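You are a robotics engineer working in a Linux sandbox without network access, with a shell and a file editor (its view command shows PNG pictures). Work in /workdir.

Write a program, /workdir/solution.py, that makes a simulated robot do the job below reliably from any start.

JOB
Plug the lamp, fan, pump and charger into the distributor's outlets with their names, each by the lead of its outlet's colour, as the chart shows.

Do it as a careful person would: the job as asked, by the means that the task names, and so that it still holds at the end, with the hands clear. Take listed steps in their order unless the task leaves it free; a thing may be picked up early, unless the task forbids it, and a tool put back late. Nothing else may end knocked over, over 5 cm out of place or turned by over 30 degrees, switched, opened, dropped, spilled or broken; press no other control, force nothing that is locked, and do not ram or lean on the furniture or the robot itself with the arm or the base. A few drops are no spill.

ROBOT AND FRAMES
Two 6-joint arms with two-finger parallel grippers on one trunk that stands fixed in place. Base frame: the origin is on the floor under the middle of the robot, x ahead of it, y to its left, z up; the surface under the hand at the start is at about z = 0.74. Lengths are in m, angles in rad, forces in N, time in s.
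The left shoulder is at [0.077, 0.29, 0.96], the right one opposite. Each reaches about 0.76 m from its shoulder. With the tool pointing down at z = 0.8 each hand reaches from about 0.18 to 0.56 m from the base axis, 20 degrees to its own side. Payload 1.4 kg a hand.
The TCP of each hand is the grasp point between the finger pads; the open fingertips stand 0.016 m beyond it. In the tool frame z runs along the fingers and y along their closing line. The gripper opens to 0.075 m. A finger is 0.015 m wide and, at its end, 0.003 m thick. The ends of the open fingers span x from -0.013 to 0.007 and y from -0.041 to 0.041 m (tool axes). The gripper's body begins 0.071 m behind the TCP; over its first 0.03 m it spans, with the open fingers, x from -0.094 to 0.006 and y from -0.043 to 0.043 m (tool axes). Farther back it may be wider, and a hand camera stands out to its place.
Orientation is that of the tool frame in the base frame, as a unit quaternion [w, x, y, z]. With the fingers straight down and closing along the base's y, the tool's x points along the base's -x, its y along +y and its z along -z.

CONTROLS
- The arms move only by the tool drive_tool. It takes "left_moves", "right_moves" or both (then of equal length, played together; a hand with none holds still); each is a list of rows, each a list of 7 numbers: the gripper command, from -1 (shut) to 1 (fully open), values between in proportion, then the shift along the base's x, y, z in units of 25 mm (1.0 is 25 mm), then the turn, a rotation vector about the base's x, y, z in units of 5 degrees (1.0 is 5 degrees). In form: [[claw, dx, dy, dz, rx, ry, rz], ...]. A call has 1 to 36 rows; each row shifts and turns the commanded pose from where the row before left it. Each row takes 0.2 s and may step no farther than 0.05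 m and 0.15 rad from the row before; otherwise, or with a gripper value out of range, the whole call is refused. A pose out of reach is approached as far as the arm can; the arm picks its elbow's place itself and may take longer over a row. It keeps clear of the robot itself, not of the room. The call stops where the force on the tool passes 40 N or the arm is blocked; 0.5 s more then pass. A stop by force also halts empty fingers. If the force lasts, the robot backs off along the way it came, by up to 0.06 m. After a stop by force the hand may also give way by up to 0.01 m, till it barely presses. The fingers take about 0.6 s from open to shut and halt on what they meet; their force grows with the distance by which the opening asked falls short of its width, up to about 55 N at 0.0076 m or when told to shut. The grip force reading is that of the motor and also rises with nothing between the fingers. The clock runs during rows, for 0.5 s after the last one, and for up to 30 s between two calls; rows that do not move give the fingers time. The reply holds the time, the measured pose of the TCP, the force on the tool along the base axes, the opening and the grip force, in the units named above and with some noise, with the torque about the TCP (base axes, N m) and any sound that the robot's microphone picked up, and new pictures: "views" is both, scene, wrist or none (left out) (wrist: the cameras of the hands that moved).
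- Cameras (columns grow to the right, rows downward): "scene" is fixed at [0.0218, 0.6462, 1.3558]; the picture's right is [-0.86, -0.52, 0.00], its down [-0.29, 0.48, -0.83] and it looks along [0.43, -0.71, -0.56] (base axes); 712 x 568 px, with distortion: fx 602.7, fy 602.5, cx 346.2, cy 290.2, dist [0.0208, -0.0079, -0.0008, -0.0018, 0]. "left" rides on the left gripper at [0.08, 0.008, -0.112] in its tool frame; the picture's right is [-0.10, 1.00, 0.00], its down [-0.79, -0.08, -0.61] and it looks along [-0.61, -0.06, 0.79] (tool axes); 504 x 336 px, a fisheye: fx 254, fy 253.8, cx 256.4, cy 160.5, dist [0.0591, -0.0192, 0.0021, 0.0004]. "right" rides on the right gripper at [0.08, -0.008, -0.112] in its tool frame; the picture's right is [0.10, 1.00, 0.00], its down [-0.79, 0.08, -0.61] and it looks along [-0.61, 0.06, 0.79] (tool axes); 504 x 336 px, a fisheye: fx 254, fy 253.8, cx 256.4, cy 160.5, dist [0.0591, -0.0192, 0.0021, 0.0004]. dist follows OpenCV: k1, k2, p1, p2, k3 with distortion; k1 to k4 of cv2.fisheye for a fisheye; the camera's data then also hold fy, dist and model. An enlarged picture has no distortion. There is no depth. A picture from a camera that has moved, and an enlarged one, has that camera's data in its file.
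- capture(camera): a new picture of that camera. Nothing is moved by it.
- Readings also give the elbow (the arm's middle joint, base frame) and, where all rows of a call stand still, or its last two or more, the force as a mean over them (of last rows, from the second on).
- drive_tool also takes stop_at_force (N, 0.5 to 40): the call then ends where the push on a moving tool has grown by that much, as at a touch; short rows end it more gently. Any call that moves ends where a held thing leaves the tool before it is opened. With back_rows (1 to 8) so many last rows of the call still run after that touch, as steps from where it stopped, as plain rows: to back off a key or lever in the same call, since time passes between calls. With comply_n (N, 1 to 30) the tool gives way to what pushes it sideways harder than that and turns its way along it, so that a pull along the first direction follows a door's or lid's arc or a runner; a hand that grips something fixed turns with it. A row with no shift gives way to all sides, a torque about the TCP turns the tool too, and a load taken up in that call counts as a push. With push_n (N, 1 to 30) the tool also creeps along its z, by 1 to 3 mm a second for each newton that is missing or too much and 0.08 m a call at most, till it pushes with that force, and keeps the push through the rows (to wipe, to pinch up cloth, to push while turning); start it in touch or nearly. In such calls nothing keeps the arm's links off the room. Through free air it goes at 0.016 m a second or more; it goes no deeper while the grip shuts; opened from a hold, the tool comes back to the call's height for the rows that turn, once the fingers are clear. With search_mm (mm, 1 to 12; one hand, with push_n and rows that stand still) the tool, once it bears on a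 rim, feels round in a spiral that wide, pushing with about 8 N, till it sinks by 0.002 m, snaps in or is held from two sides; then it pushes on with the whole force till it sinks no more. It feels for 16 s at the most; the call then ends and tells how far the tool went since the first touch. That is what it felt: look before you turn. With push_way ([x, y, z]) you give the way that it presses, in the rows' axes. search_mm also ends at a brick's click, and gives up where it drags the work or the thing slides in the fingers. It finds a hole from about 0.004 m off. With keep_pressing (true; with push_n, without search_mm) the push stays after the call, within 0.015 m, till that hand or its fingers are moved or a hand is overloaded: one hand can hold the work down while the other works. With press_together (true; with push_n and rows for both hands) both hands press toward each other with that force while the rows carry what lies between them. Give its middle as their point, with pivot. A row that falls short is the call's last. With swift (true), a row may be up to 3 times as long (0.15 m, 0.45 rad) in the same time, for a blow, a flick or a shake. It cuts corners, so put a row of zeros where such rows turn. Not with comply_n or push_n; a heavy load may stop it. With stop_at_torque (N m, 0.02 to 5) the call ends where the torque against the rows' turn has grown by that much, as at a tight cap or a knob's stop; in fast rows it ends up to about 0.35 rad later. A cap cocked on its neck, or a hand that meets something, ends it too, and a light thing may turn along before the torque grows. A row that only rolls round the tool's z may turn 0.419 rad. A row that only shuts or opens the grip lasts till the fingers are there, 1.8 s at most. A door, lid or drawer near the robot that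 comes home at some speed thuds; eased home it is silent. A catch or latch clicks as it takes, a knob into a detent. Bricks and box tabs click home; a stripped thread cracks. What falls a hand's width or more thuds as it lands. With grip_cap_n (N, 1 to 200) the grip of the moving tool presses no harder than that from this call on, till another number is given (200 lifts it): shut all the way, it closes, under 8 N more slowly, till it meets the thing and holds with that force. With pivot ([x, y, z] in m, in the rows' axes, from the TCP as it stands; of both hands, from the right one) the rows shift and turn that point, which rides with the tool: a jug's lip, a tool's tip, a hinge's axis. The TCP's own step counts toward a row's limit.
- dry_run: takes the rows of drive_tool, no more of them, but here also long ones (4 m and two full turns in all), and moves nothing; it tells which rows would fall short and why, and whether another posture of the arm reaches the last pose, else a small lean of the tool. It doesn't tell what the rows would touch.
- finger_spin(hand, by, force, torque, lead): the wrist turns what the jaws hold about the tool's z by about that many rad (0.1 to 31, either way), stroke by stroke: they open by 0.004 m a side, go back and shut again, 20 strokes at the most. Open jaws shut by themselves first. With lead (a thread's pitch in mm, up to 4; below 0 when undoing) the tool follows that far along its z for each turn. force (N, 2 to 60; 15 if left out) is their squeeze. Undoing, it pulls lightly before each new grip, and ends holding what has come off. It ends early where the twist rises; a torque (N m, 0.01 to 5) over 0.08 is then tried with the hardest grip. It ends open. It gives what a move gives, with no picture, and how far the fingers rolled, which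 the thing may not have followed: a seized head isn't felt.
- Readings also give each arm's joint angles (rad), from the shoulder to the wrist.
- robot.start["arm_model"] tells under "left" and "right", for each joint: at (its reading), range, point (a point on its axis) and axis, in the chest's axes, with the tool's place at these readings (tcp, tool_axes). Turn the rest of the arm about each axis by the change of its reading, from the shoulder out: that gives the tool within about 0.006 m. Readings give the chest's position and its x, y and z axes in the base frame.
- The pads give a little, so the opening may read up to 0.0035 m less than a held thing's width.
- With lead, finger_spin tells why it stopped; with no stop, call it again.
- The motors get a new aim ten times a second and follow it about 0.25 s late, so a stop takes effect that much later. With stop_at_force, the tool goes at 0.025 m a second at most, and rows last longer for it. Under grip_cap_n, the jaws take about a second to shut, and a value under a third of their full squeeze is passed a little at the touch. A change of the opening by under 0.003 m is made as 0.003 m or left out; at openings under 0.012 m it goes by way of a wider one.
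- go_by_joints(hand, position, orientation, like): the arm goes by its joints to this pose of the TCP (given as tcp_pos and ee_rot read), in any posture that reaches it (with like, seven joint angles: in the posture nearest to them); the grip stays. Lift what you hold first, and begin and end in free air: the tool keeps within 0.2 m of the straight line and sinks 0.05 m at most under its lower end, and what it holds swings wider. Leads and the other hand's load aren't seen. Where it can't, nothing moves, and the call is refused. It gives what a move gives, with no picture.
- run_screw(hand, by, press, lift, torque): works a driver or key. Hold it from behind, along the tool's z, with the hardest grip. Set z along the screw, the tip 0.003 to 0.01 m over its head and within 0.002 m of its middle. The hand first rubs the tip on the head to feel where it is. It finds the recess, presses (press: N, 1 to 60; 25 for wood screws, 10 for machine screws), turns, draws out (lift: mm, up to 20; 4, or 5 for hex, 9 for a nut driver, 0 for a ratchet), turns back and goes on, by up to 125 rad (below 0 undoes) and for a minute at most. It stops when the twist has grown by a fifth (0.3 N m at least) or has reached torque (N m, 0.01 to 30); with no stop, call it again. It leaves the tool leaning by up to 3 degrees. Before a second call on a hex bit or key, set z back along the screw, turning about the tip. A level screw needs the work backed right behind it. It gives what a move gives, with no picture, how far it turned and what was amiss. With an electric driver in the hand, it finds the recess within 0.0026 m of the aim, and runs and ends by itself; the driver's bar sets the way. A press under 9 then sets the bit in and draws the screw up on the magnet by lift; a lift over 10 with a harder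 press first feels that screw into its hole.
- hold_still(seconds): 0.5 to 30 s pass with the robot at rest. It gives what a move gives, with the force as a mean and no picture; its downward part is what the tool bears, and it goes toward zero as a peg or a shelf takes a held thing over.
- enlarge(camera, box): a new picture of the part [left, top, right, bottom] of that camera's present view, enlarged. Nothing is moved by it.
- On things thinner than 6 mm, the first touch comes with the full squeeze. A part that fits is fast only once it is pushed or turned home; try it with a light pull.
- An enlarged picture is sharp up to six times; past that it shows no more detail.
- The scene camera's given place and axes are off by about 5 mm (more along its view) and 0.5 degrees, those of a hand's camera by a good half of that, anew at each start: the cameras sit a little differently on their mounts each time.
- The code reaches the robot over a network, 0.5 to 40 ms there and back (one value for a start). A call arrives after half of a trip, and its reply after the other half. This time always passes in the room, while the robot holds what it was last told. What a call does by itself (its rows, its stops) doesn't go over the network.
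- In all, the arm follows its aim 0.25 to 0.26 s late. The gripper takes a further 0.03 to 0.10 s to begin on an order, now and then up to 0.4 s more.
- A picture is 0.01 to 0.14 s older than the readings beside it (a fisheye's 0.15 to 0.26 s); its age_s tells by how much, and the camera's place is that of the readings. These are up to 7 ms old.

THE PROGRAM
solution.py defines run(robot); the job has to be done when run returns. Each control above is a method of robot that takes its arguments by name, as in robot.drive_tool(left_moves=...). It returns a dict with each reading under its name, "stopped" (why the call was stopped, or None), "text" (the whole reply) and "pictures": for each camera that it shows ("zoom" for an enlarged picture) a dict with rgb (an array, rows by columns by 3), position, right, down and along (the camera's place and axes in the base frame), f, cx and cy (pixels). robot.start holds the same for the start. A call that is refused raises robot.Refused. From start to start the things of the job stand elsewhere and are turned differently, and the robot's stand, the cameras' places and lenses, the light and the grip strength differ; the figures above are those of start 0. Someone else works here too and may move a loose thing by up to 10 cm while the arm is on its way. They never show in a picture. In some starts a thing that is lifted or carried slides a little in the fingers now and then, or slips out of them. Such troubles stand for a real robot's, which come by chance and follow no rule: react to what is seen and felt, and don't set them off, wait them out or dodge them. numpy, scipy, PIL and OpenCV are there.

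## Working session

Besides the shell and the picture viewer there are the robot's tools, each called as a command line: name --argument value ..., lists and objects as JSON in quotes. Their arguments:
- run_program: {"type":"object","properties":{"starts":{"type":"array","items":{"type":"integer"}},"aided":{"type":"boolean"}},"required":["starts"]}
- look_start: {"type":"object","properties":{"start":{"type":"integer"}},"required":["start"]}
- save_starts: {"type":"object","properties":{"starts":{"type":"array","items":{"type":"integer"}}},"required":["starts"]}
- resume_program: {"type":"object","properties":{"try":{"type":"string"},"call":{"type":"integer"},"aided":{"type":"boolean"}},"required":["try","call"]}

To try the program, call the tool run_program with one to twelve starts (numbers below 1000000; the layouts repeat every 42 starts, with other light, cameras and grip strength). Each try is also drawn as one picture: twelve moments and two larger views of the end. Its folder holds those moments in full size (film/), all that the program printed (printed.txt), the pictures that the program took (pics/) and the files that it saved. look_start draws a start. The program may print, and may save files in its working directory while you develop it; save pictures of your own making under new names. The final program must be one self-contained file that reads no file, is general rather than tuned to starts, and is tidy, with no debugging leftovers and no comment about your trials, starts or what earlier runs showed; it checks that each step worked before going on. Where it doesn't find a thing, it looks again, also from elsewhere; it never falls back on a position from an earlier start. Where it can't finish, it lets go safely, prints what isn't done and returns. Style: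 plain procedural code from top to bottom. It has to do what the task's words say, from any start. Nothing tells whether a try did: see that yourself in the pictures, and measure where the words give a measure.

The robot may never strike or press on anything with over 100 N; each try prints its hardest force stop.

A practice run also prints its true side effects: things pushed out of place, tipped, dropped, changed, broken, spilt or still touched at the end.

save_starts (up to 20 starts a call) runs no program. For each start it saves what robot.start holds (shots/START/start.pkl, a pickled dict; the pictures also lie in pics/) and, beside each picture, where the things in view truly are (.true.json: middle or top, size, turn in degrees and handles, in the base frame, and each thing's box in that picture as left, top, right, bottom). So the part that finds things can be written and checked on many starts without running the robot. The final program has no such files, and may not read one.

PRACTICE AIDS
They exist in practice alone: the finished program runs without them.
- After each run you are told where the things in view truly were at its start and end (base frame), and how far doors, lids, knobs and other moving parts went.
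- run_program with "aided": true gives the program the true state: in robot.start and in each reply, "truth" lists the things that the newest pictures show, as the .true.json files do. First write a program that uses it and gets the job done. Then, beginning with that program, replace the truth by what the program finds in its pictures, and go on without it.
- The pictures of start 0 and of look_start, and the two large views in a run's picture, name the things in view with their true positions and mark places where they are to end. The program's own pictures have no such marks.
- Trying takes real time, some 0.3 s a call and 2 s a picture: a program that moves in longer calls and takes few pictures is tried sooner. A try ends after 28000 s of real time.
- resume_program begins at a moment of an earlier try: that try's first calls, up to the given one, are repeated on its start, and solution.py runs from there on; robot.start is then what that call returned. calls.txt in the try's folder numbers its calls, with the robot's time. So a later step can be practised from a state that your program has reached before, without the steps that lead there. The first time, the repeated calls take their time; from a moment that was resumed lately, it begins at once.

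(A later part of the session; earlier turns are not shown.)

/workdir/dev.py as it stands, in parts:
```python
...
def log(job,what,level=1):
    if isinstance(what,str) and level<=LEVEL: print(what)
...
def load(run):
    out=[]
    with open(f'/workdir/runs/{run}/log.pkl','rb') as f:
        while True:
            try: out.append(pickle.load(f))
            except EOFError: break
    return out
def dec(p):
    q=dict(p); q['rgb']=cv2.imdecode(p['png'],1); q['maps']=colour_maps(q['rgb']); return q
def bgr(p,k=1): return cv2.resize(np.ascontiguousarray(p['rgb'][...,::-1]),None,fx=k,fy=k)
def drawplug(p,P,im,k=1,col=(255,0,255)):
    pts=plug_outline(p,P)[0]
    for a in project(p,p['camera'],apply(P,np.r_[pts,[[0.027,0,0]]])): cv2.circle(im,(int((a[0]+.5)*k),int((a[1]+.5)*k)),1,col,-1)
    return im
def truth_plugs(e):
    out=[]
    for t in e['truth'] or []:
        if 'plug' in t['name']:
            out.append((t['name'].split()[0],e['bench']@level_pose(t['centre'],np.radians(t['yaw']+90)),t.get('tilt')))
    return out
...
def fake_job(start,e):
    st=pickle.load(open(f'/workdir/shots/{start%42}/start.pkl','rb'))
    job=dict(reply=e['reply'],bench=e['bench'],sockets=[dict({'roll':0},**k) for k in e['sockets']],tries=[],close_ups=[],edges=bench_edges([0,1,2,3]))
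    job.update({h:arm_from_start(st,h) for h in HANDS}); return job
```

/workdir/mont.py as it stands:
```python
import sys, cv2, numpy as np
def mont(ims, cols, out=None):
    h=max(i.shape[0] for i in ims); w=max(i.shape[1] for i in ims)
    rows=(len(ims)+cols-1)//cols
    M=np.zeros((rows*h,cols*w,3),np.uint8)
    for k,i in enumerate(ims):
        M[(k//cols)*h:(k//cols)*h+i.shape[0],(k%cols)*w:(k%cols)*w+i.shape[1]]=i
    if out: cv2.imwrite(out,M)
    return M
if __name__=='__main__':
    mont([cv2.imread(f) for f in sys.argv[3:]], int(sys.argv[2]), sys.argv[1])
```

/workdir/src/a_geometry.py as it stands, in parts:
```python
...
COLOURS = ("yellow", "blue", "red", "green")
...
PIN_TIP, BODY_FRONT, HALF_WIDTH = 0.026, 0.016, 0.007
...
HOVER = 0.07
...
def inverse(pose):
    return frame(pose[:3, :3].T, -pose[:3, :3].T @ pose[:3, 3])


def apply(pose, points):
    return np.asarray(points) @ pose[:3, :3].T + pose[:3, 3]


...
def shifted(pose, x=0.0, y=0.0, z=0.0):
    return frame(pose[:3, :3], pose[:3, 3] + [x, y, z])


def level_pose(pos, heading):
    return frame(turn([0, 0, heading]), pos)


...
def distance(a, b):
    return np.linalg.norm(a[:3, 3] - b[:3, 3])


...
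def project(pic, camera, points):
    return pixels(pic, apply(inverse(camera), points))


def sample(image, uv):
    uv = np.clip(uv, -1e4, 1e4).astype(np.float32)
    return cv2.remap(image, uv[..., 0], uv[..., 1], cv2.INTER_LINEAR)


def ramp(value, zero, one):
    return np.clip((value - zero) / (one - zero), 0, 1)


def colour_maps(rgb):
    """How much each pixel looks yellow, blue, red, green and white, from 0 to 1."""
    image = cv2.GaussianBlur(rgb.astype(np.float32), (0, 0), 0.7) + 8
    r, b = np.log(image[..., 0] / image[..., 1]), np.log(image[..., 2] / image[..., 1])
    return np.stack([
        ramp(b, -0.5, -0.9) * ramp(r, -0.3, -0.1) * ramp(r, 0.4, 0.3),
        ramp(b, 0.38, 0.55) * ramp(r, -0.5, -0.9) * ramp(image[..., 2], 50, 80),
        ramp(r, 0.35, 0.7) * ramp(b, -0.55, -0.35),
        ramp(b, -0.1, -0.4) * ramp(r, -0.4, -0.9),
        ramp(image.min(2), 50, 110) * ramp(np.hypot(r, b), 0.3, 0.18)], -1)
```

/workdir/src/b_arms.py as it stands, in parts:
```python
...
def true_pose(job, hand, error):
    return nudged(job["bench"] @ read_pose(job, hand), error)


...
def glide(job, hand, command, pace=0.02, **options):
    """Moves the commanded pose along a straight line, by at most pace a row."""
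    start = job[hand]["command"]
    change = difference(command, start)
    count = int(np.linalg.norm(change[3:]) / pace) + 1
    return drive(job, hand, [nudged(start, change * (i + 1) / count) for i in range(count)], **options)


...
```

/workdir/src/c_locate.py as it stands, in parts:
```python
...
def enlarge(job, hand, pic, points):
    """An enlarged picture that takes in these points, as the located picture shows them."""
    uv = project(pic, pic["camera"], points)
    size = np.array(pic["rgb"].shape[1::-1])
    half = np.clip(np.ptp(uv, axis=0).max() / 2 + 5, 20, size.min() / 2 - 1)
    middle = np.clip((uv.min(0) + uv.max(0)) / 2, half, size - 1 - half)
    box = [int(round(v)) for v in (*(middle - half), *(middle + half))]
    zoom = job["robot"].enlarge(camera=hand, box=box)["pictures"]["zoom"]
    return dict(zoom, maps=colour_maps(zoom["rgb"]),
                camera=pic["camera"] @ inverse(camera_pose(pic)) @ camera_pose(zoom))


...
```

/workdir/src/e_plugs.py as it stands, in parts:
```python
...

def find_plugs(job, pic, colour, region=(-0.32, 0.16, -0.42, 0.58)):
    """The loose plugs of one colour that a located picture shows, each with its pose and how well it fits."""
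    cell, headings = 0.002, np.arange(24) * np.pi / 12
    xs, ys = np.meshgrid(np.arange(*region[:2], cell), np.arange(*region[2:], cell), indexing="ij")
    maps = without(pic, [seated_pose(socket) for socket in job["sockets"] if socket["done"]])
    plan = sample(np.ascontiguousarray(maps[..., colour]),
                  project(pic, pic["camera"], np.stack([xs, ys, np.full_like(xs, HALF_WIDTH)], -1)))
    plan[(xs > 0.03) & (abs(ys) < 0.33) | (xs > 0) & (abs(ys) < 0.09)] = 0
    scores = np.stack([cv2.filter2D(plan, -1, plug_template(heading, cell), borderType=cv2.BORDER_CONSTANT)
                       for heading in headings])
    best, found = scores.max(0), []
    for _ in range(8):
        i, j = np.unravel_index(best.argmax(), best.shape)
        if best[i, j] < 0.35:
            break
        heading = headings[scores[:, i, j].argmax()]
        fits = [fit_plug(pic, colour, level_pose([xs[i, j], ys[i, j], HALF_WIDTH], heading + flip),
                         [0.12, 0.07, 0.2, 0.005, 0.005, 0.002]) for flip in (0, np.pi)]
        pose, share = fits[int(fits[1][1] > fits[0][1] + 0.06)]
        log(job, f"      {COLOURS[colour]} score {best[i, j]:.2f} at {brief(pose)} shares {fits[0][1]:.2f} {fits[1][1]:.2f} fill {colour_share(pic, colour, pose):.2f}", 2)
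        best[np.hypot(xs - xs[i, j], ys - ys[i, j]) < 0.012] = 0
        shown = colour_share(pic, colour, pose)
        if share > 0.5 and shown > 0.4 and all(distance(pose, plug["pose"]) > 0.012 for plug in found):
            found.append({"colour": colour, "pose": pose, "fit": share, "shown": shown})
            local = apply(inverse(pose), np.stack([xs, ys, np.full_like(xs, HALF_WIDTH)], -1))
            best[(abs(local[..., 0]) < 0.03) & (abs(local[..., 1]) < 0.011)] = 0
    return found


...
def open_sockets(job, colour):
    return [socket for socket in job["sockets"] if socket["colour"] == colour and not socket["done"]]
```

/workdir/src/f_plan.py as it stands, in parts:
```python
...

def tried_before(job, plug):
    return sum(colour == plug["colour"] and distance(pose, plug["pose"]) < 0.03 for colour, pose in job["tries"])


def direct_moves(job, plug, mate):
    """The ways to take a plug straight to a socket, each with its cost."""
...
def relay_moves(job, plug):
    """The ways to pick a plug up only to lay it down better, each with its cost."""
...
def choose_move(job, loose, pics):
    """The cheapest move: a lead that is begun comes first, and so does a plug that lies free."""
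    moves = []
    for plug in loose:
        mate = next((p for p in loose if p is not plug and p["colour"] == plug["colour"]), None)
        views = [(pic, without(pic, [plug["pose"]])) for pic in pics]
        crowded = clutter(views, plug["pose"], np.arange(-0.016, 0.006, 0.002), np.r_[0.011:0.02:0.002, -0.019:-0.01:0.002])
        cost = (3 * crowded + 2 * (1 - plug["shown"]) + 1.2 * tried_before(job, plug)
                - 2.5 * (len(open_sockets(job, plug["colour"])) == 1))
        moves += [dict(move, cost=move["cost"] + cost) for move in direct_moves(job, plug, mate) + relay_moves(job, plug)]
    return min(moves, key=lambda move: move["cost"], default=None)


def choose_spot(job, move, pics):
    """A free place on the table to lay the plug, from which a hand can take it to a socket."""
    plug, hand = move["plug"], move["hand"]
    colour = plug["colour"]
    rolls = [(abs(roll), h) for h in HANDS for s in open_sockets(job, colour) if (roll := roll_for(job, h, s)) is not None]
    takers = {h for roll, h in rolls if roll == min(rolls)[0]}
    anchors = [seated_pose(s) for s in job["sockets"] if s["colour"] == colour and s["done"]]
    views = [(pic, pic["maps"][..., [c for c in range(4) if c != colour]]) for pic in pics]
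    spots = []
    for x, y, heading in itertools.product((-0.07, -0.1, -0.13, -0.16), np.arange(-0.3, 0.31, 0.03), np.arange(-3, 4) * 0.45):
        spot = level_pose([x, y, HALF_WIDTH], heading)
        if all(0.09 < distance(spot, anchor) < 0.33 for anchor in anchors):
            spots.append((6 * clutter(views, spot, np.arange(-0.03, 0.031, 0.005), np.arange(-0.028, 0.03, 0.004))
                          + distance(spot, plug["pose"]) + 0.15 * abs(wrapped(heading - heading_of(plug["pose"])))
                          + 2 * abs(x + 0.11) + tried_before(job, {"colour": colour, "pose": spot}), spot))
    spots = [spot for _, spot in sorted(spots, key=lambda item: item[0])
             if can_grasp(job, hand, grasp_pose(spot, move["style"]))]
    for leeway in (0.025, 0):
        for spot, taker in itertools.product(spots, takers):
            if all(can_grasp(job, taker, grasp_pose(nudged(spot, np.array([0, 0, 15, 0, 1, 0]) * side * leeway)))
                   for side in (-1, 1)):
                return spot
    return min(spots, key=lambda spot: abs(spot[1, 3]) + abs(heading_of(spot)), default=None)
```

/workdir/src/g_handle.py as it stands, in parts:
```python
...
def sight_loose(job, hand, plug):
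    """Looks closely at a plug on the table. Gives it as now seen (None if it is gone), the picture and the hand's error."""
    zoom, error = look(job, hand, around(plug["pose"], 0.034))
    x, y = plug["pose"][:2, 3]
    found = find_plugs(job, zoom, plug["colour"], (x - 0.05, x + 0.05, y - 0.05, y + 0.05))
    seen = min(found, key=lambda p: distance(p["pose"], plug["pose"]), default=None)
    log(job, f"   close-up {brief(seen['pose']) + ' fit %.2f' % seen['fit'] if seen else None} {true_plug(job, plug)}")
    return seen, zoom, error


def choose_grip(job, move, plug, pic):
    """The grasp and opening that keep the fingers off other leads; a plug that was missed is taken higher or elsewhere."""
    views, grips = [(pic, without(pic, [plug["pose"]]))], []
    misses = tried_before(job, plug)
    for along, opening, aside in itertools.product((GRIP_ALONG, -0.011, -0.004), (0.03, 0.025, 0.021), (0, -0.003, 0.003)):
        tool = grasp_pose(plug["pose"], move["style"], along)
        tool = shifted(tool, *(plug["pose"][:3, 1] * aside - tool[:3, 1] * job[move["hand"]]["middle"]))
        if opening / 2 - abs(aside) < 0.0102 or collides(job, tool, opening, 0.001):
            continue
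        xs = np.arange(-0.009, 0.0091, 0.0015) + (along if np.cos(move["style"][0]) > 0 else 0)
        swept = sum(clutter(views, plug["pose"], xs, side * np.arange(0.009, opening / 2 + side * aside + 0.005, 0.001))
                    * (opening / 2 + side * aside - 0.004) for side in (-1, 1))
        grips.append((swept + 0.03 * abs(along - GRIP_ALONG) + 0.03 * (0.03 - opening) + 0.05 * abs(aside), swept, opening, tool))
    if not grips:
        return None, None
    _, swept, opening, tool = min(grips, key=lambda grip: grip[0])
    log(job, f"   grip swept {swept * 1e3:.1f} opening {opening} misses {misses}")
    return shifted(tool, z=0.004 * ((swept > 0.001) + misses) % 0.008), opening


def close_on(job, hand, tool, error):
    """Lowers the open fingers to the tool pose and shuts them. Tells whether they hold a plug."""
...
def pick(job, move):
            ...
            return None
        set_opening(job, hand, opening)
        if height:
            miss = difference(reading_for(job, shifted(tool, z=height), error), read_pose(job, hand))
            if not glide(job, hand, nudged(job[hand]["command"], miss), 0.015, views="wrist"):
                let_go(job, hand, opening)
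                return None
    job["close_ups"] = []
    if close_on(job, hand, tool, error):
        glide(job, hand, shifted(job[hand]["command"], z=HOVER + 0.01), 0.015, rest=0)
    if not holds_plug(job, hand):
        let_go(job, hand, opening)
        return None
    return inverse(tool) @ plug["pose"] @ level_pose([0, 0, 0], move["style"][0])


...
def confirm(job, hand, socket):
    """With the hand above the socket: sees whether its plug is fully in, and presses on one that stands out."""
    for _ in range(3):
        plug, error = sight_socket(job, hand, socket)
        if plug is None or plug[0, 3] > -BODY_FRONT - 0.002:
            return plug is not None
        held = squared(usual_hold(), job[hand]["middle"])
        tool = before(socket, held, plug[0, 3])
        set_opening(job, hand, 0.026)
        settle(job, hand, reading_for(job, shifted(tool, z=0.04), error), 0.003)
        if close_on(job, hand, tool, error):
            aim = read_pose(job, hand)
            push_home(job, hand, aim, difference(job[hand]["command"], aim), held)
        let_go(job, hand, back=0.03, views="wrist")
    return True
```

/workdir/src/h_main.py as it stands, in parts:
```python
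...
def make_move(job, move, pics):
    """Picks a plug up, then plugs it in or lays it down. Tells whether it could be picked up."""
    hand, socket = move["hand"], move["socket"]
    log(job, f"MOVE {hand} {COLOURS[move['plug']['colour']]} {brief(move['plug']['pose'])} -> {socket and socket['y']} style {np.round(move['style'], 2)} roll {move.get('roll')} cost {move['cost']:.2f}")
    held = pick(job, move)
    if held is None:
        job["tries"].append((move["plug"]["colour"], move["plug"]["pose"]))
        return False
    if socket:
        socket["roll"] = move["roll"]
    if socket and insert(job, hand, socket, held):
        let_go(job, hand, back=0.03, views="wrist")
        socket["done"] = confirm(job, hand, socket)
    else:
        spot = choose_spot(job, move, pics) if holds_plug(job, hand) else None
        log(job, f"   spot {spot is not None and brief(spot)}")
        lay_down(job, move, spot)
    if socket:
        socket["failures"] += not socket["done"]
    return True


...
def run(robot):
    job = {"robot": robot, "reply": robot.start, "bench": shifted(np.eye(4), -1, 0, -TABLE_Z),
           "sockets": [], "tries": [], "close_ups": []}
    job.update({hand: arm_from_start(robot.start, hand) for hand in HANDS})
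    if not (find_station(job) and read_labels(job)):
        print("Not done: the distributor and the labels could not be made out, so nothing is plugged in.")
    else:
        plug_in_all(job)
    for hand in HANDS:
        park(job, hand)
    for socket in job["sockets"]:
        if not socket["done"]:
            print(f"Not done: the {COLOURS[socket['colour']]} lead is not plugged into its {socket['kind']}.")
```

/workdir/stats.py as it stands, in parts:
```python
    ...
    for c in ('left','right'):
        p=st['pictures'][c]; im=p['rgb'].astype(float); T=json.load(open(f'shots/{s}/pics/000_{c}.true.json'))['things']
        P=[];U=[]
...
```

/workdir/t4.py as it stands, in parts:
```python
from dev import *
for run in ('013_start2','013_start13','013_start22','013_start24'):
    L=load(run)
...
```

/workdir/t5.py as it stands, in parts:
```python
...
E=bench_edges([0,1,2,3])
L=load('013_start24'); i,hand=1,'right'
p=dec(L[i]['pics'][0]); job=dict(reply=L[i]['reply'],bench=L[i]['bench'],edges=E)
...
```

View /workdir/runs/014_start0/film.png

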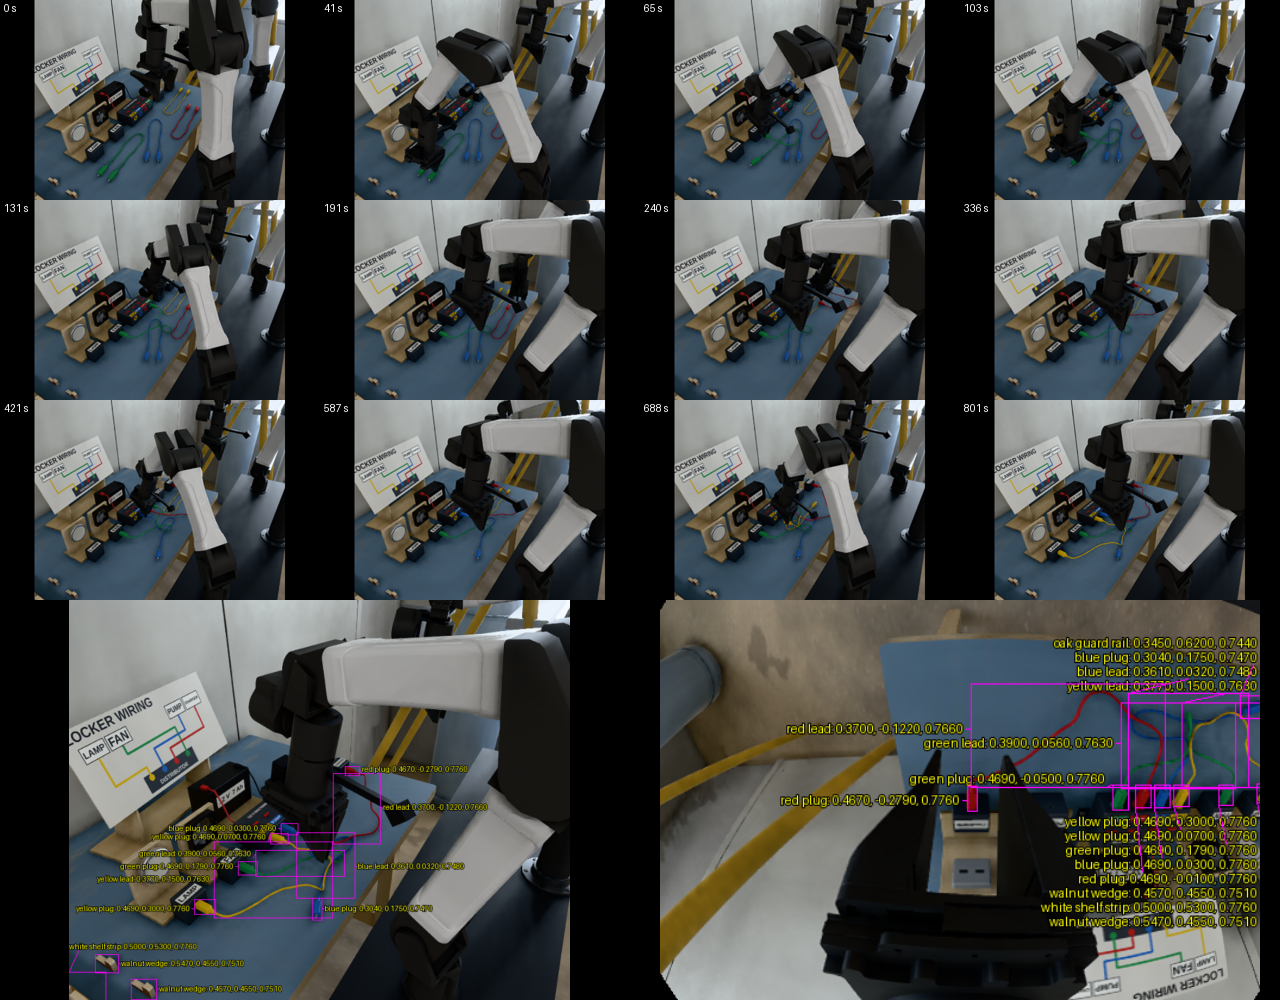

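```bash
cd /workdir && grep -v "score\|locate\|near\|press [259]->" runs/014_start0/log.txt | awk '$1>401' | cut -c1-170 | head -90
cat > t9.py <<'EOF'
import dev,sys
from dev import *
L=load(sys.argv[1]); ts=[float(a) for a in sys.argv[2:]]; ims=[]
for t in ts:
    e=min(L,key=lambda e:abs(e['time']-t))
    for p in e['pics']:
        im=bgr(dec(p)); im=cv2.resize(im,None,fx=336/im.shape[0],fy=336/im.shape[0]); cv2.putText(im,str(e['time']),(5,20),0,0.6,(255,255,255),2); ims.append(im)
    if len(e['pics'])==2: ims[-2:]=[np.concatenate(ims[-2:],1)]
mont(ims,2,'v/a.png')
EOF
rm -f v/*.png; python3 t9.py 014_start0 149 171.1 289.9 332.5 312.4 287.6
```

```text
 401.2    close-up (-100.8,215.5,7.4 h94.1 p-0.5) fit 0.91 TRUE [0.385, 0.224, 0.747] yaw 4.0 tilt 90
 401.2    grip swept 0.0 opening 0.03 misses 0
 405.6    down miss [-1.6  0.1 -3.2]
 407.1    shut 0.0129
 413.8    held (-63.2,17.7,35.9 h-0.2 p-1.0) share 0.91 change [-0.   0.9  0.1 -1.2 -0.5 -2.2] TRUE [0.421, 0.028, 0.775] yaw -90.0 tilt 91
 427.0    press 24.0->4.0 depth 11.8 off [ 0.1 -0.3 -0.1 11.7 -0.1  0.6] F [-2.6, -0.4, 0.6] snap True
 431.9    socket 0.02 (-16.2,20.1,36.0 h-0.1 p0.7) share 0.66 fill 1.00 TRUE [0.469, 0.03, 0.776] yaw -90.0 tilt 91
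 440.8 survey y(-0.089,-0.308,-90,0.93,1.00) y(-0.045,-0.305,-87,0.84,1.00) b(-0.181,0.162,115,0.68,0.99)
 440.8 MOVE right blue (-181.4,162.0,6.3 h114.5 p2.6) -> -0.17 style [0.   0.35] roll 0 cost 1.86
 446.7    close-up None TRUE [0.303, 0.176, 0.747] yaw 24.0 tilt 90
 456.6 survey b(-0.182,0.167,113,0.91,1.00) y(-0.088,-0.309,-88,0.71,1.00) y(-0.045,-0.308,96,0.91,0.94)
 456.6 MOVE right yellow (-45.1,-307.7,6.3 h96.1 p3.7) -> 0.06 style [-0.3   0.35] roll 0.2 cost 2.59
 464.1    close-up (-46.2,-304.4,7.1 h-86.1 p-0.2) fit 0.86 TRUE [0.439, -0.295, 0.747] yaw -176.0 tilt 90
 473.7 survey b(-0.181,0.165,114,0.81,1.00) y(-0.089,-0.308,-89,0.82,1.00) y(-0.045,-0.305,-85,0.75,0.71)
 473.7 MOVE right blue (-181.0,165.4,6.2 h114.0 p0.2) -> -0.17 style [0.   0.35] roll 0 cost 3.05
 480.5    close-up None TRUE [0.303, 0.176, 0.747] yaw 24.0 tilt 90
 494.9 survey b(-0.182,0.167,114,0.88,1.00) y(-0.089,-0.310,-88,0.74,1.00) y(-0.319,-0.267,-114,0.59,1.00)
 494.9 MOVE right blue (-182.3,166.7,6.1 h113.9 p-1.0) -> -0.17 style [0.   0.35] roll 0 cost 4.25
 502.4    close-up None TRUE [0.303, 0.176, 0.747] yaw 24.0 tilt 90
 512.1 survey y(-0.089,-0.308,-90,0.92,1.00) y(-0.045,-0.306,-87,0.81,1.00) b(-0.182,0.163,114,0.67,1.00)
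 512.1 MOVE right yellow (-89.0,-308.1,6.2 h-90.0 p0.6) -> 0.06 style [0.   0.35] roll 0.2 cost 3.75
 519.2    close-up (-88.4,-308.6,5.6 h-91.0 p-1.0) fit 0.78 TRUE [0.395, -0.298, 0.747] yaw 179.0 tilt 90
 519.2    grip swept 1.2 opening 0.021 misses 2
 521.4    close-up None TRUE [0.395, -0.298, 0.747] yaw 179.0 tilt 90
 532.7 survey b(-0.181,0.167,114,0.86,1.00) y(-0.089,-0.310,-89,0.89,1.00) y(-0.045,-0.308,-84,0.88,0.95)
 532.7 MOVE right yellow (-88.6,-309.5,5.8 h-88.6 p-3.1) -> 0.06 style [0.   0.35] roll 0.2 cost 5.06
 540.3    close-up (-89.3,-309.3,5.7 h-90.9 p-2.5) fit 0.69 TRUE [0.395, -0.298, 0.747] yaw 179.0 tilt 90
 540.3    grip swept 0.9 opening 0.021 misses 3
 542.9    close-up (-44.7,-306.7,6.1 h-86.3 p1.0) fit 0.55 TRUE [0.395, -0.298, 0.747] yaw 179.0 tilt 90
 553.7 survey b(-0.181,0.166,114,0.96,1.00) y(-0.089,-0.309,-89,0.78,1.00) y(-0.045,-0.306,-86,0.75,0.74)
 553.7 MOVE right blue (-180.7,165.6,5.7 h113.8 p0.8) -> -0.17 style [0.   0.35] roll 0 cost 5.45
 561.0    close-up None TRUE [0.303, 0.176, 0.747] yaw 24.0 tilt 90
 575.5 survey b(-0.182,0.167,114,0.85,1.00) y(-0.089,-0.309,-88,0.78,0.99) y(-0.314,-0.256,66,0.57,1.00)
 575.5 MOVE right blue (-182.5,166.9,5.9 h114.2 p-2.4) -> -0.17 style [0.   0.35] roll 0 cost 6.65
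 582.6    close-up None TRUE [0.303, 0.176, 0.747] yaw 24.0 tilt 90
 592.8 survey y(-0.089,-0.308,-90,0.86,1.00) y(-0.045,-0.305,-87,0.80,1.00) b(-0.181,0.162,115,0.74,0.99)
 592.8 MOVE right yellow (-89.0,-307.9,6.3 h-90.4 p0.4) -> 0.06 style [0.   0.35] roll 0.2 cost 6.15
 611.5 survey b(-0.181,0.167,114,0.95,1.00) y(-0.089,-0.309,-89,0.89,1.00) y(-0.087,-0.411,104,0.66,1.00)
 611.5 MOVE right yellow (-86.9,-411.3,8.0 h104.5 p0.5) -> 0.06 style [-0.3   0.35] roll 0.2 cost 3.83
 630.0 survey b(-0.181,0.166,114,0.91,1.00) y(-0.089,-0.309,-89,0.78,1.00) y(-0.044,-0.310,-84,0.84,0.91)
 630.0 MOVE right yellow (-44.3,-309.7,6.6 h-84.0 p-1.4) -> None style [2.89 0.55] roll None cost 6.14
 637.5    close-up (-46.4,-304.7,7.4 h-86.3 p0.0) fit 0.77 TRUE [0.439, -0.295, 0.747] yaw -176.0 tilt 90
 637.5    grip swept 0.0 opening 0.03 misses 1
 639.9    close-up (-46.3,-303.7,7.4 h-86.3 p0.1) fit 0.80 TRUE [0.439, -0.295, 0.747] yaw -176.0 tilt 90
 639.9    grip swept 0.0 opening 0.03 misses 1
 643.0    down miss [-1.7  0.5 -3.9]
 644.5    shut 0.0129
 646.3    spot (-130.0,-150.0,7.0 h-77.3 p0.0)
 666.0 survey b(-0.181,0.165,114,0.91,1.00) y(-0.127,-0.158,-110,0.93,1.00) y(-0.078,-0.175,-84,0.88,0.99)
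 666.0 MOVE left yellow (-127.1,-157.6,6.1 h-110.0 p0.9) -> 0.06 style [0.   0.35] roll 0 cost 0.49
 672.9    close-up (-129.1,-159.2,7.9 h-109.9 p0.0) fit 0.78 TRUE [0.357, -0.148, 0.747] yaw 160.0 tilt 90
 672.9    grip swept 0.0 opening 0.03 misses 0
 674.8    close-up (-129.1,-159.5,8.3 h-109.9 p1.4) fit 0.70 TRUE [0.357, -0.148, 0.747] yaw 160.0 tilt 90
 674.8    grip swept 0.0 opening 0.03 misses 0
 677.4    down miss [ 1.3 -0.8 -4. ]
 679.1    shut 0.0129
 688.2    held (-61.9,59.6,39.4 h-0.2 p-0.9) share 0.82 change [-0.1  1.6 -0.4 -0.5  0.3 -2.4] TRUE [0.423, 0.07, 0.779] yaw -91.0 tilt 90
 704.2    press 24.0->4.0 depth 10.9 off [-0.3 -1.  -0.1 10.7 -0.4 -0.2] F [-2.1, -1.6, -0.3] snap True
 709.0    socket 0.06 (-15.8,59.9,36.0 h0.3 p-0.1) share 0.86 fill 1.00 TRUE [0.469, 0.07, 0.776] yaw -90.0 tilt 90
 716.0 survey b(-0.181,0.166,114,0.87,1.00) y(-0.080,-0.160,-87,0.68,1.00)
 716.0 MOVE right yellow (-79.7,-159.8,6.2 h-87.0 p-0.3) -> None style [0. 0.] roll None cost 0.44
 720.6    close-up (-80.2,-160.5,6.8 h-87.2 p1.4) fit 0.95 TRUE [0.404, -0.15, 0.747] yaw -177.0 tilt 90
 720.6    grip swept 0.0 opening 0.03 misses 0
 722.7    close-up (-80.3,-161.0,6.7 h-87.2 p1.6) fit 0.91 TRUE [0.404, -0.15, 0.747] yaw -177.0 tilt 90
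 722.7    grip swept 0.0 opening 0.03 misses 0
 727.2    down miss [-2.1 -0.3 -1.8]
 728.8    shut 0.0129
 730.5    spot (-100.0,-120.0,7.0 h-77.3 p0.0)
 748.7 survey b(-0.180,0.165,114,0.97,1.00) y(-0.100,-0.129,-74,0.90,1.00)
 748.7 MOVE left yellow (-99.9,-128.7,6.7 h-74.1 p-1.4) -> 0.29 style [0.   0.35] roll 0 cost -1.64
 752.8    close-up (-100.4,-130.1,7.8 h-74.3 p0.6) fit 0.92 TRUE [0.384, -0.119, 0.747] yaw -164.0 tilt 89
 752.8    grip swept 0.0 opening 0.03 misses 0
 754.8    close-up (-100.5,-130.3,7.5 h-74.3 p0.2) fit 0.91 TRUE [0.384, -0.119, 0.747] yaw -164.0 tilt 89
 754.8    grip swept 0.0 opening 0.03 misses 0
 757.4    down miss [ 0.4  0.6 -4.3]
 758.9    shut 0.0129
 765.5    held (-62.5,288.4,35.1 h-0.0 p0.1) share 0.79 change [-0.3  0.4  0.1  1.   0.1 -3.7] TRUE [0.42, 0.298, 0.776] yaw -90.0 tilt 90
 779.3    press 24.0->4.0 depth 13.2 off [-0.  -1.  -0.1 13.  -0.6 -0.8] F [-3.2, 0.4, -1.6] snap True
 784.2    socket 0.29 (-15.9,290.1,36.0 h0.3 p0.4) share 0.95 fill 1.00 TRUE [0.469, 0.3, 0.776] yaw -90.0 tilt 90
 790.9 survey b(-0.181,0.165,115,0.85,1.00)
 790.9 MOVE right blue (-180.5,164.9,6.2 h114.6 p0.2) -> -0.17 style [0.   0.35] roll 0 cost 7.86
 796.9    close-up None TRUE [0.304, 0.175, 0.747] yaw 25.0 tilt 90
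```

View /workdir/v/a.png

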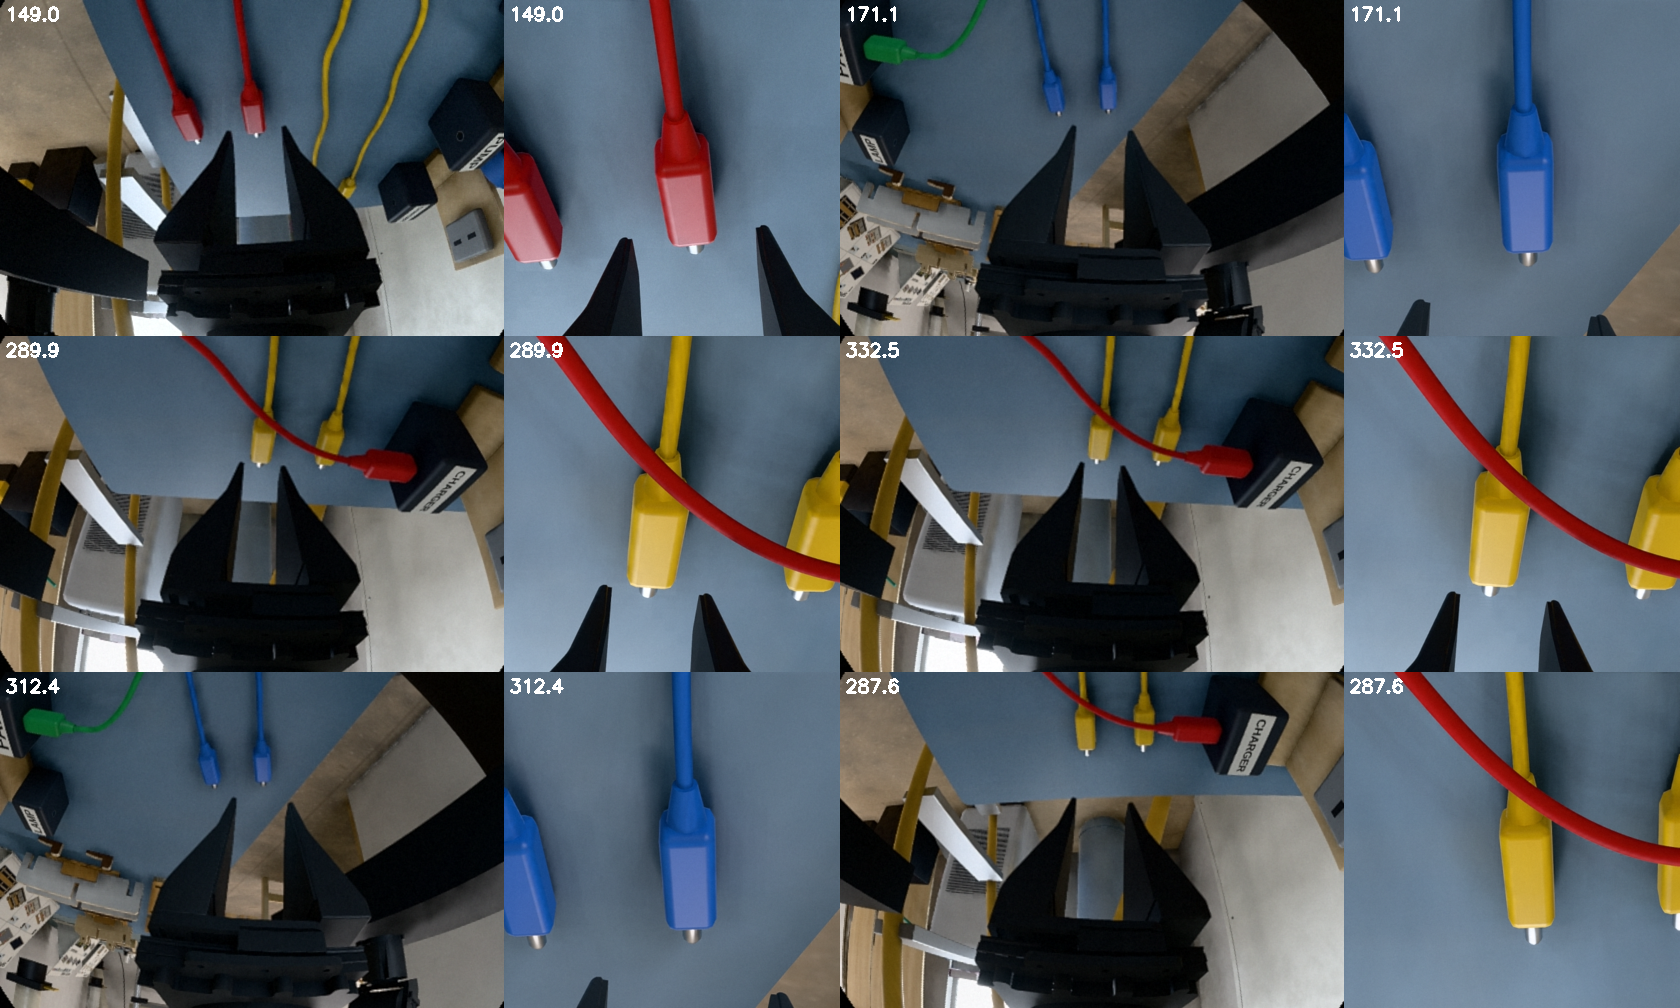

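```bash
cd /workdir && cat > t10.py <<'EOF'
import dev,sys
from dev import *
L=load('014_start0'); last=None
for e in L:
    for t in e['truth'] or []:
        if t['name']=='red plug' and t['centre'][1]<-0.27 and t['centre'][2]>0.77:
            s=(t['centre'],t['yaw'],t['tilt'])
            if s!=last: print(e['time'],s)
            last=s
# colour samples
S=[[] for _ in range(5)]
for run in ('014_start0','013_start2','013_start13','013_start22','013_start24'):
    L=load(run); B=L[-1]['bench']
    if run=='014_start0': B=inverse(level_pose([0.485,0.010,0.74],0))
    for e in L[2:]:
        p=dec(e['pics'][-1]); e['bench']=B
        im=cv2.GaussianBlur(p['rgb'].astype(np.float32),(0,0),0.7)
        if run=='014_start0' and len(e['pics'])==2:
            for c,P,_ in truth_plugs(e):
                if P[2,3]>0.012: continue
                for k,pts in ((COLOURS.index(c),[[x,y,0.007] for x in (-.008,0,.008) for y in (-.001,.001)]),(4,[[x,y,-0.007] for x in (-.008,0.02,.04) for y in (-.022,.022)])):
                    uv=project(p,p['camera'],apply(P,pts))
                    if (uv>0).all() and (uv<im.shape[1::-1]).all(): S[k].append(np.median(sample(im,uv[None])[0],0))
for k in range(5):
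    a=np.array(S[k]).round().astype(int); a=a[np.argsort(a.min(1))]; print(k,len(a),a[np.linspace(0,len(a)-1,12).astype(int)].tolist())
EOF
python3 t10.py
```

```text
203.3 ([0.427, -0.279, 0.778], -91.0, 90)
207.6 ([0.447, -0.279, 0.775], -90.0, 92)
223.9 ([0.469, -0.28, 0.776], -90.0, 91)
651.0 ([0.467, -0.279, 0.777], -92.0, 87)
661.7 ([0.467, -0.279, 0.776], -93.0, 90)
0 26 [[183, 147, 4], [190, 153, 6], [217, 172, 10], [197, 160, 13], [177, 144, 18], [195, 157, 29], [193, 155, 30], [197, 165, 46], [196, 163, 53], [196, 166, 67], [218, 187, 104], [216, 186, 107]]
1 14 [[33, 93, 178], [36, 95, 183], [38, 88, 168], [40, 88, 168], [53, 99, 180], [78, 104, 165], [87, 116, 186], [87, 115, 180], [88, 114, 179], [89, 117, 185], [90, 117, 183], [91, 120, 189]]
2 10 [[164, 25, 20], [164, 25, 20], [178, 27, 22], [168, 33, 32], [170, 36, 35], [169, 53, 56], [169, 53, 56], [176, 74, 78], [189, 87, 94], [186, 97, 103], [192, 119, 128], [194, 132, 142]]
3 5 [[26, 129, 62], [26, 129, 62], [26, 129, 62], [28, 127, 60], [28, 127, 60], [28, 127, 60], [29, 134, 63], [29, 134, 63], [29, 134, 63], [36, 128, 64], [36, 128, 64], [39, 121, 63]]
4 40 [[61, 77, 90], [79, 99, 118], [84, 108, 127], [87, 106, 123], [89, 112, 132], [90, 109, 127], [95, 114, 131], [97, 117, 136], [98, 119, 140], [105, 122, 142], [108, 128, 149], [111, 128, 148]]
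```

```bash
cd /workdir && ls shots/3/pics; python3 - <<'EOF'
import json,glob,cv2,numpy as np
import matplotlib
EOF
cat > t11.py <<'EOF'
from dev import *
import json
rows=[]
cv=np.full((900,900,3),255,np.uint8)
def pt(r,b,col,rad=2): cv2.circle(cv,(int(450+r*220),int(300-b*220)),rad,col,-1)
def rb(v): v=np.asarray(v,float)+8; return np.log(v[0]/v[1]),np.log(v[2]/v[1])
T=[]
for f in sorted(glob.glob('shots/*/pics/*.true.json')):
    if 'scene' in f: continue
    J=json.load(open(f)); im=cv2.imread(f.replace('.true.json','.png'))[...,::-1]
    J=J if isinstance(J,list) else J.get('things',J)
    g=cv2.GaussianBlur(im.astype(np.float32),(0,0),0.7)+8; r,b=np.log(g[...,0]/g[...,1]),np.log(g[...,2]/g[...,1])
    m=(b>0.05)&(b<0.5)&(r<-0.05)&(r>-0.7)&(g[...,1]>55)
    T.append((np.median(r[m]),np.median(b[m]),np.percentile(b[m],98),np.median(g[...,1][m])))
    pt(T[-1][0],T[-1][1],(128,128,128))
    for t in J:
        if t['name'].endswith('plug') and t.get('box'):
            l,tp,rr,bt=t['box']; u,v=int((l+rr)/2),int((tp+bt)/2)
            if 3<u<500 and 3<v<332 and im[v,u].max()>50:
                c=COLOURS.index(t['name'].split()[0]); pt(*rb(im[v,u]),[(0,200,200),(255,0,0),(0,0,255),(0,160,0)][c])
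for k in range(-4,5): cv2.line(cv,(450+k*110,0),(450+k*110,900),(220,220,220)); cv2.line(cv,(0,300+k*110),(900,300+k*110),(220,220,220))
cv2.line(cv,(450,0),(450,900),(0,0,0)); cv2.line(cv,(0,300),(900,300),(0,0,0))
cv2.imwrite('v/a.png',cv); T=np.array(T); print(T.min(0),T.max(0),(T[:,2]-T[:,1]).max())
EOF
python3 t11.py
```

```text
000_left.json
000_left.png
000_left.true.json
000_right.json
000_right.png
000_right.true.json
000_scene.json
000_scene.png
000_scene.true.json
[-0.3538003   0.12684542  0.21153091 78.44447   ] [ -0.2139985    0.22575434   0.40587863 118.12851   ] 0.23178163Traceback (most recent call last):
  File "<stdin>", line 2, in <module>
ModuleNotFoundError: No module named 'matplotlib'
```

View /workdir/v/a.png

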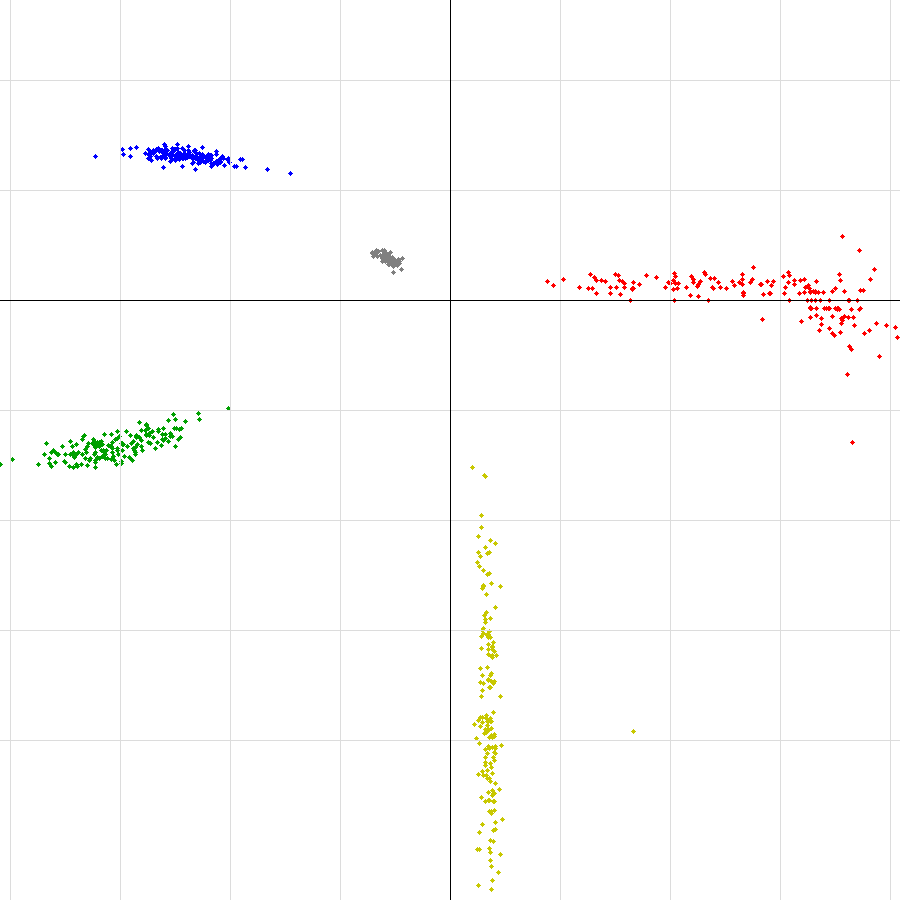

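```bash
cd /workdir && python3 - <<'EOF'
s=open('src/a_geometry.py').read()
a=s.index('def colour_maps')
s=s[:a]+'''def colour_maps(rgb, close=False):
    """How much each pixel looks yellow, blue, red, green and white, from 0 to 1.

    A sheen makes yellow as pale as plywood, so pale yellow counts only in a close view.
    """
    image = cv2.GaussianBlur(rgb.astype(np.float32), (0, 0), 0.7) + 8
    r, b = np.log(image[..., 0] / image[..., 1]), np.log(image[..., 2] / image[..., 1])
    return np.stack([
        ramp(b, *((-0.2, -0.45) if close else (-0.5, -0.8))) * ramp(r, -0.2, -0.05) * ramp(r, 0.36, 0.26),
        ramp(b, 0.28, 0.4) * ramp(image[..., 2] - image[..., 1], 32, 52),
        ramp(r + np.minimum(b, 0), 0.12, 0.35) * ramp(b, -0.55, -0.35),
        ramp(b, 0, -0.15) * ramp(r, -0.2, -0.4) * ramp(image[..., 1], 25, 40),
        ramp(image.min(2), 50, 110) * ramp(np.hypot(r, b), 0.3, 0.18)], -1)


'''
open('src/a_geometry.py','w').write(s)
s=open('src/c_locate.py').read()
s=s.replace('colour_maps(zoom["rgb"])','colour_maps(zoom["rgb"], close=True)')
open('src/c_locate.py','w').write(s)
s=open('src/e_plugs.py').read()
s=s.replace('region=(-0.32, 0.16, -0.42, 0.58)','region=(-0.27, 0.16, -0.41, 0.56)')
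open('src/e_plugs.py','w').write(s)

s=open('src/f_plan.py').read()
s=s.replace('''def tried_before(job, plug):
    return sum(colour == plug["colour"] and distance(pose, plug["pose"]) < 0.03 for colour, pose in job["tries"])
''','''def misses_at(job, colour, pose):
    """The earlier moves that failed to pick up a plug of this colour near this place."""
    return [move for move in job["misses"] if move["plug"]["colour"] == colour and distance(move["plug"]["pose"], pose) < 0.03]


def buries(job, colour, loose):
    """How far this lead, once plugged in, would hang over the loose plugs of the others."""
    left, right = sorted(s["y"] for s in job["sockets"] if s["colour"] == colour)
    arc = np.linspace(0, np.pi, 30)
    lead = np.stack([-0.03 - 0.12 * np.sin(arc) ** 0.5, (left + right) / 2 + (left - right) / 2 * np.cos(arc)], 1)
    return sum(ramp(np.linalg.norm(lead - p["pose"][:2, 3], axis=1).min(), 0.07, 0.03) for p in loose if p["colour"] != colour)
''')
a=s.index('        cost = (3 * crowded'); b=s.index('    return min(moves, key')
s=s[:a]+'''        misses = misses_at(job, plug["colour"], plug["pose"])
        cost = 3 * crowded + 2 * (1 - plug["shown"]) + 0.7 * len(misses)
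        cost += 2 * buries(job, plug["colour"], loose) if len(open_sockets(job, plug["colour"])) == 2 else -2.5
        for move in direct_moves(job, plug, mate) + relay_moves(job, plug):
            alike = sum(m["hand"] == move["hand"] and abs(m["style"][0] - move["style"][0]) < 1 for m in misses)
            moves.append(dict(move, cost=move["cost"] + cost + 1.5 * alike))
'''+s[b:]
s=s.replace('''tried_before(job, {"colour": colour, "pose": spot})''','''len(misses_at(job, colour, spot))''')
s=s.replace("np.sin(arc) ** 0.5","abs(np.sin(arc)) ** 0.5")
open('src/f_plan.py','w').write(s)

s=open('src/g_handle.py').read()
s=s.replace('''    misses = tried_before(job, plug)''','''    misses = len(misses_at(job, plug["colour"], plug["pose"]))''')
s=s.replace('''    seen = min(found, key=lambda p: distance(p["pose"], plug["pose"]), default=None)''','''    seen = min((p for p in found if distance(p["pose"], plug["pose"]) < 0.025),
               key=lambda p: distance(p["pose"], plug["pose"]), default=None)''')
s=s.replace('''    if close_on(job, hand, tool, error):
        glide(job, hand, shifted(job[hand]["command"], z=HOVER + 0.01), 0.015, rest=0)
''','''    if close_on(job, hand, tool, error):
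        tool = true_pose(job, hand, error)
        glide(job, hand, shifted(job[hand]["command"], z=HOVER + 0.01), 0.015, rest=0)
''')
s=s.replace("plug[0, 3] > -BODY_FRONT - 0.002","plug[0, 3] > -BODY_FRONT - 0.0013")
open('src/g_handle.py','w').write(s)
s=open('src/h_main.py').read()
s=s.replace('''job["tries"].append((move["plug"]["colour"], move["plug"]["pose"]))''','''job["misses"].append(move)''').replace('"tries": []','"misses": []')
open('src/h_main.py','w').write(s)
s=open('dev.py').read()
s=s.replace("tries=[]","misses=[]").replace("colour_maps(q['rgb'])","colour_maps(q['rgb'],q.get('model')!='fisheye')")
open('dev.py','w').write(s)
EOF
./build.sh
cat > t12.py <<'EOF'
import dev,sys
from dev import *
L=load(sys.argv[1]); ts=[float(a) for a in sys.argv[2:]]; ims=[]
C=np.array([[0,255,255],[255,80,0],[0,0,255],[0,255,0]])
for t in ts:
    e=min(L,key=lambda e:abs(e['time']-t)); job=fake_job(0,e); row=[]
    for p in e['pics']:
        p=dec(p); im=np.clip(p['maps'][...,:4]@C+bgr(p)*0.3,0,255).astype(np.uint8)
        for c in range(4):
            for q in find_plugs(job,p,c):
                drawplug(p,q['pose'],im,col=(255,255,255))
        row.append(cv2.resize(im,None,fx=336/im.shape[0],fy=336/im.shape[0]))
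    im=np.concatenate(row,1); cv2.putText(im,str(e['time']),(5,20),0,0.6,(255,255,255),2); ims.append(im)
mont(ims,2,'v/a.png')
EOF
python3 t12.py 014_start0 149 171.1 289.9 688 28 24 770 785
```

```text
1292 solution.py
```

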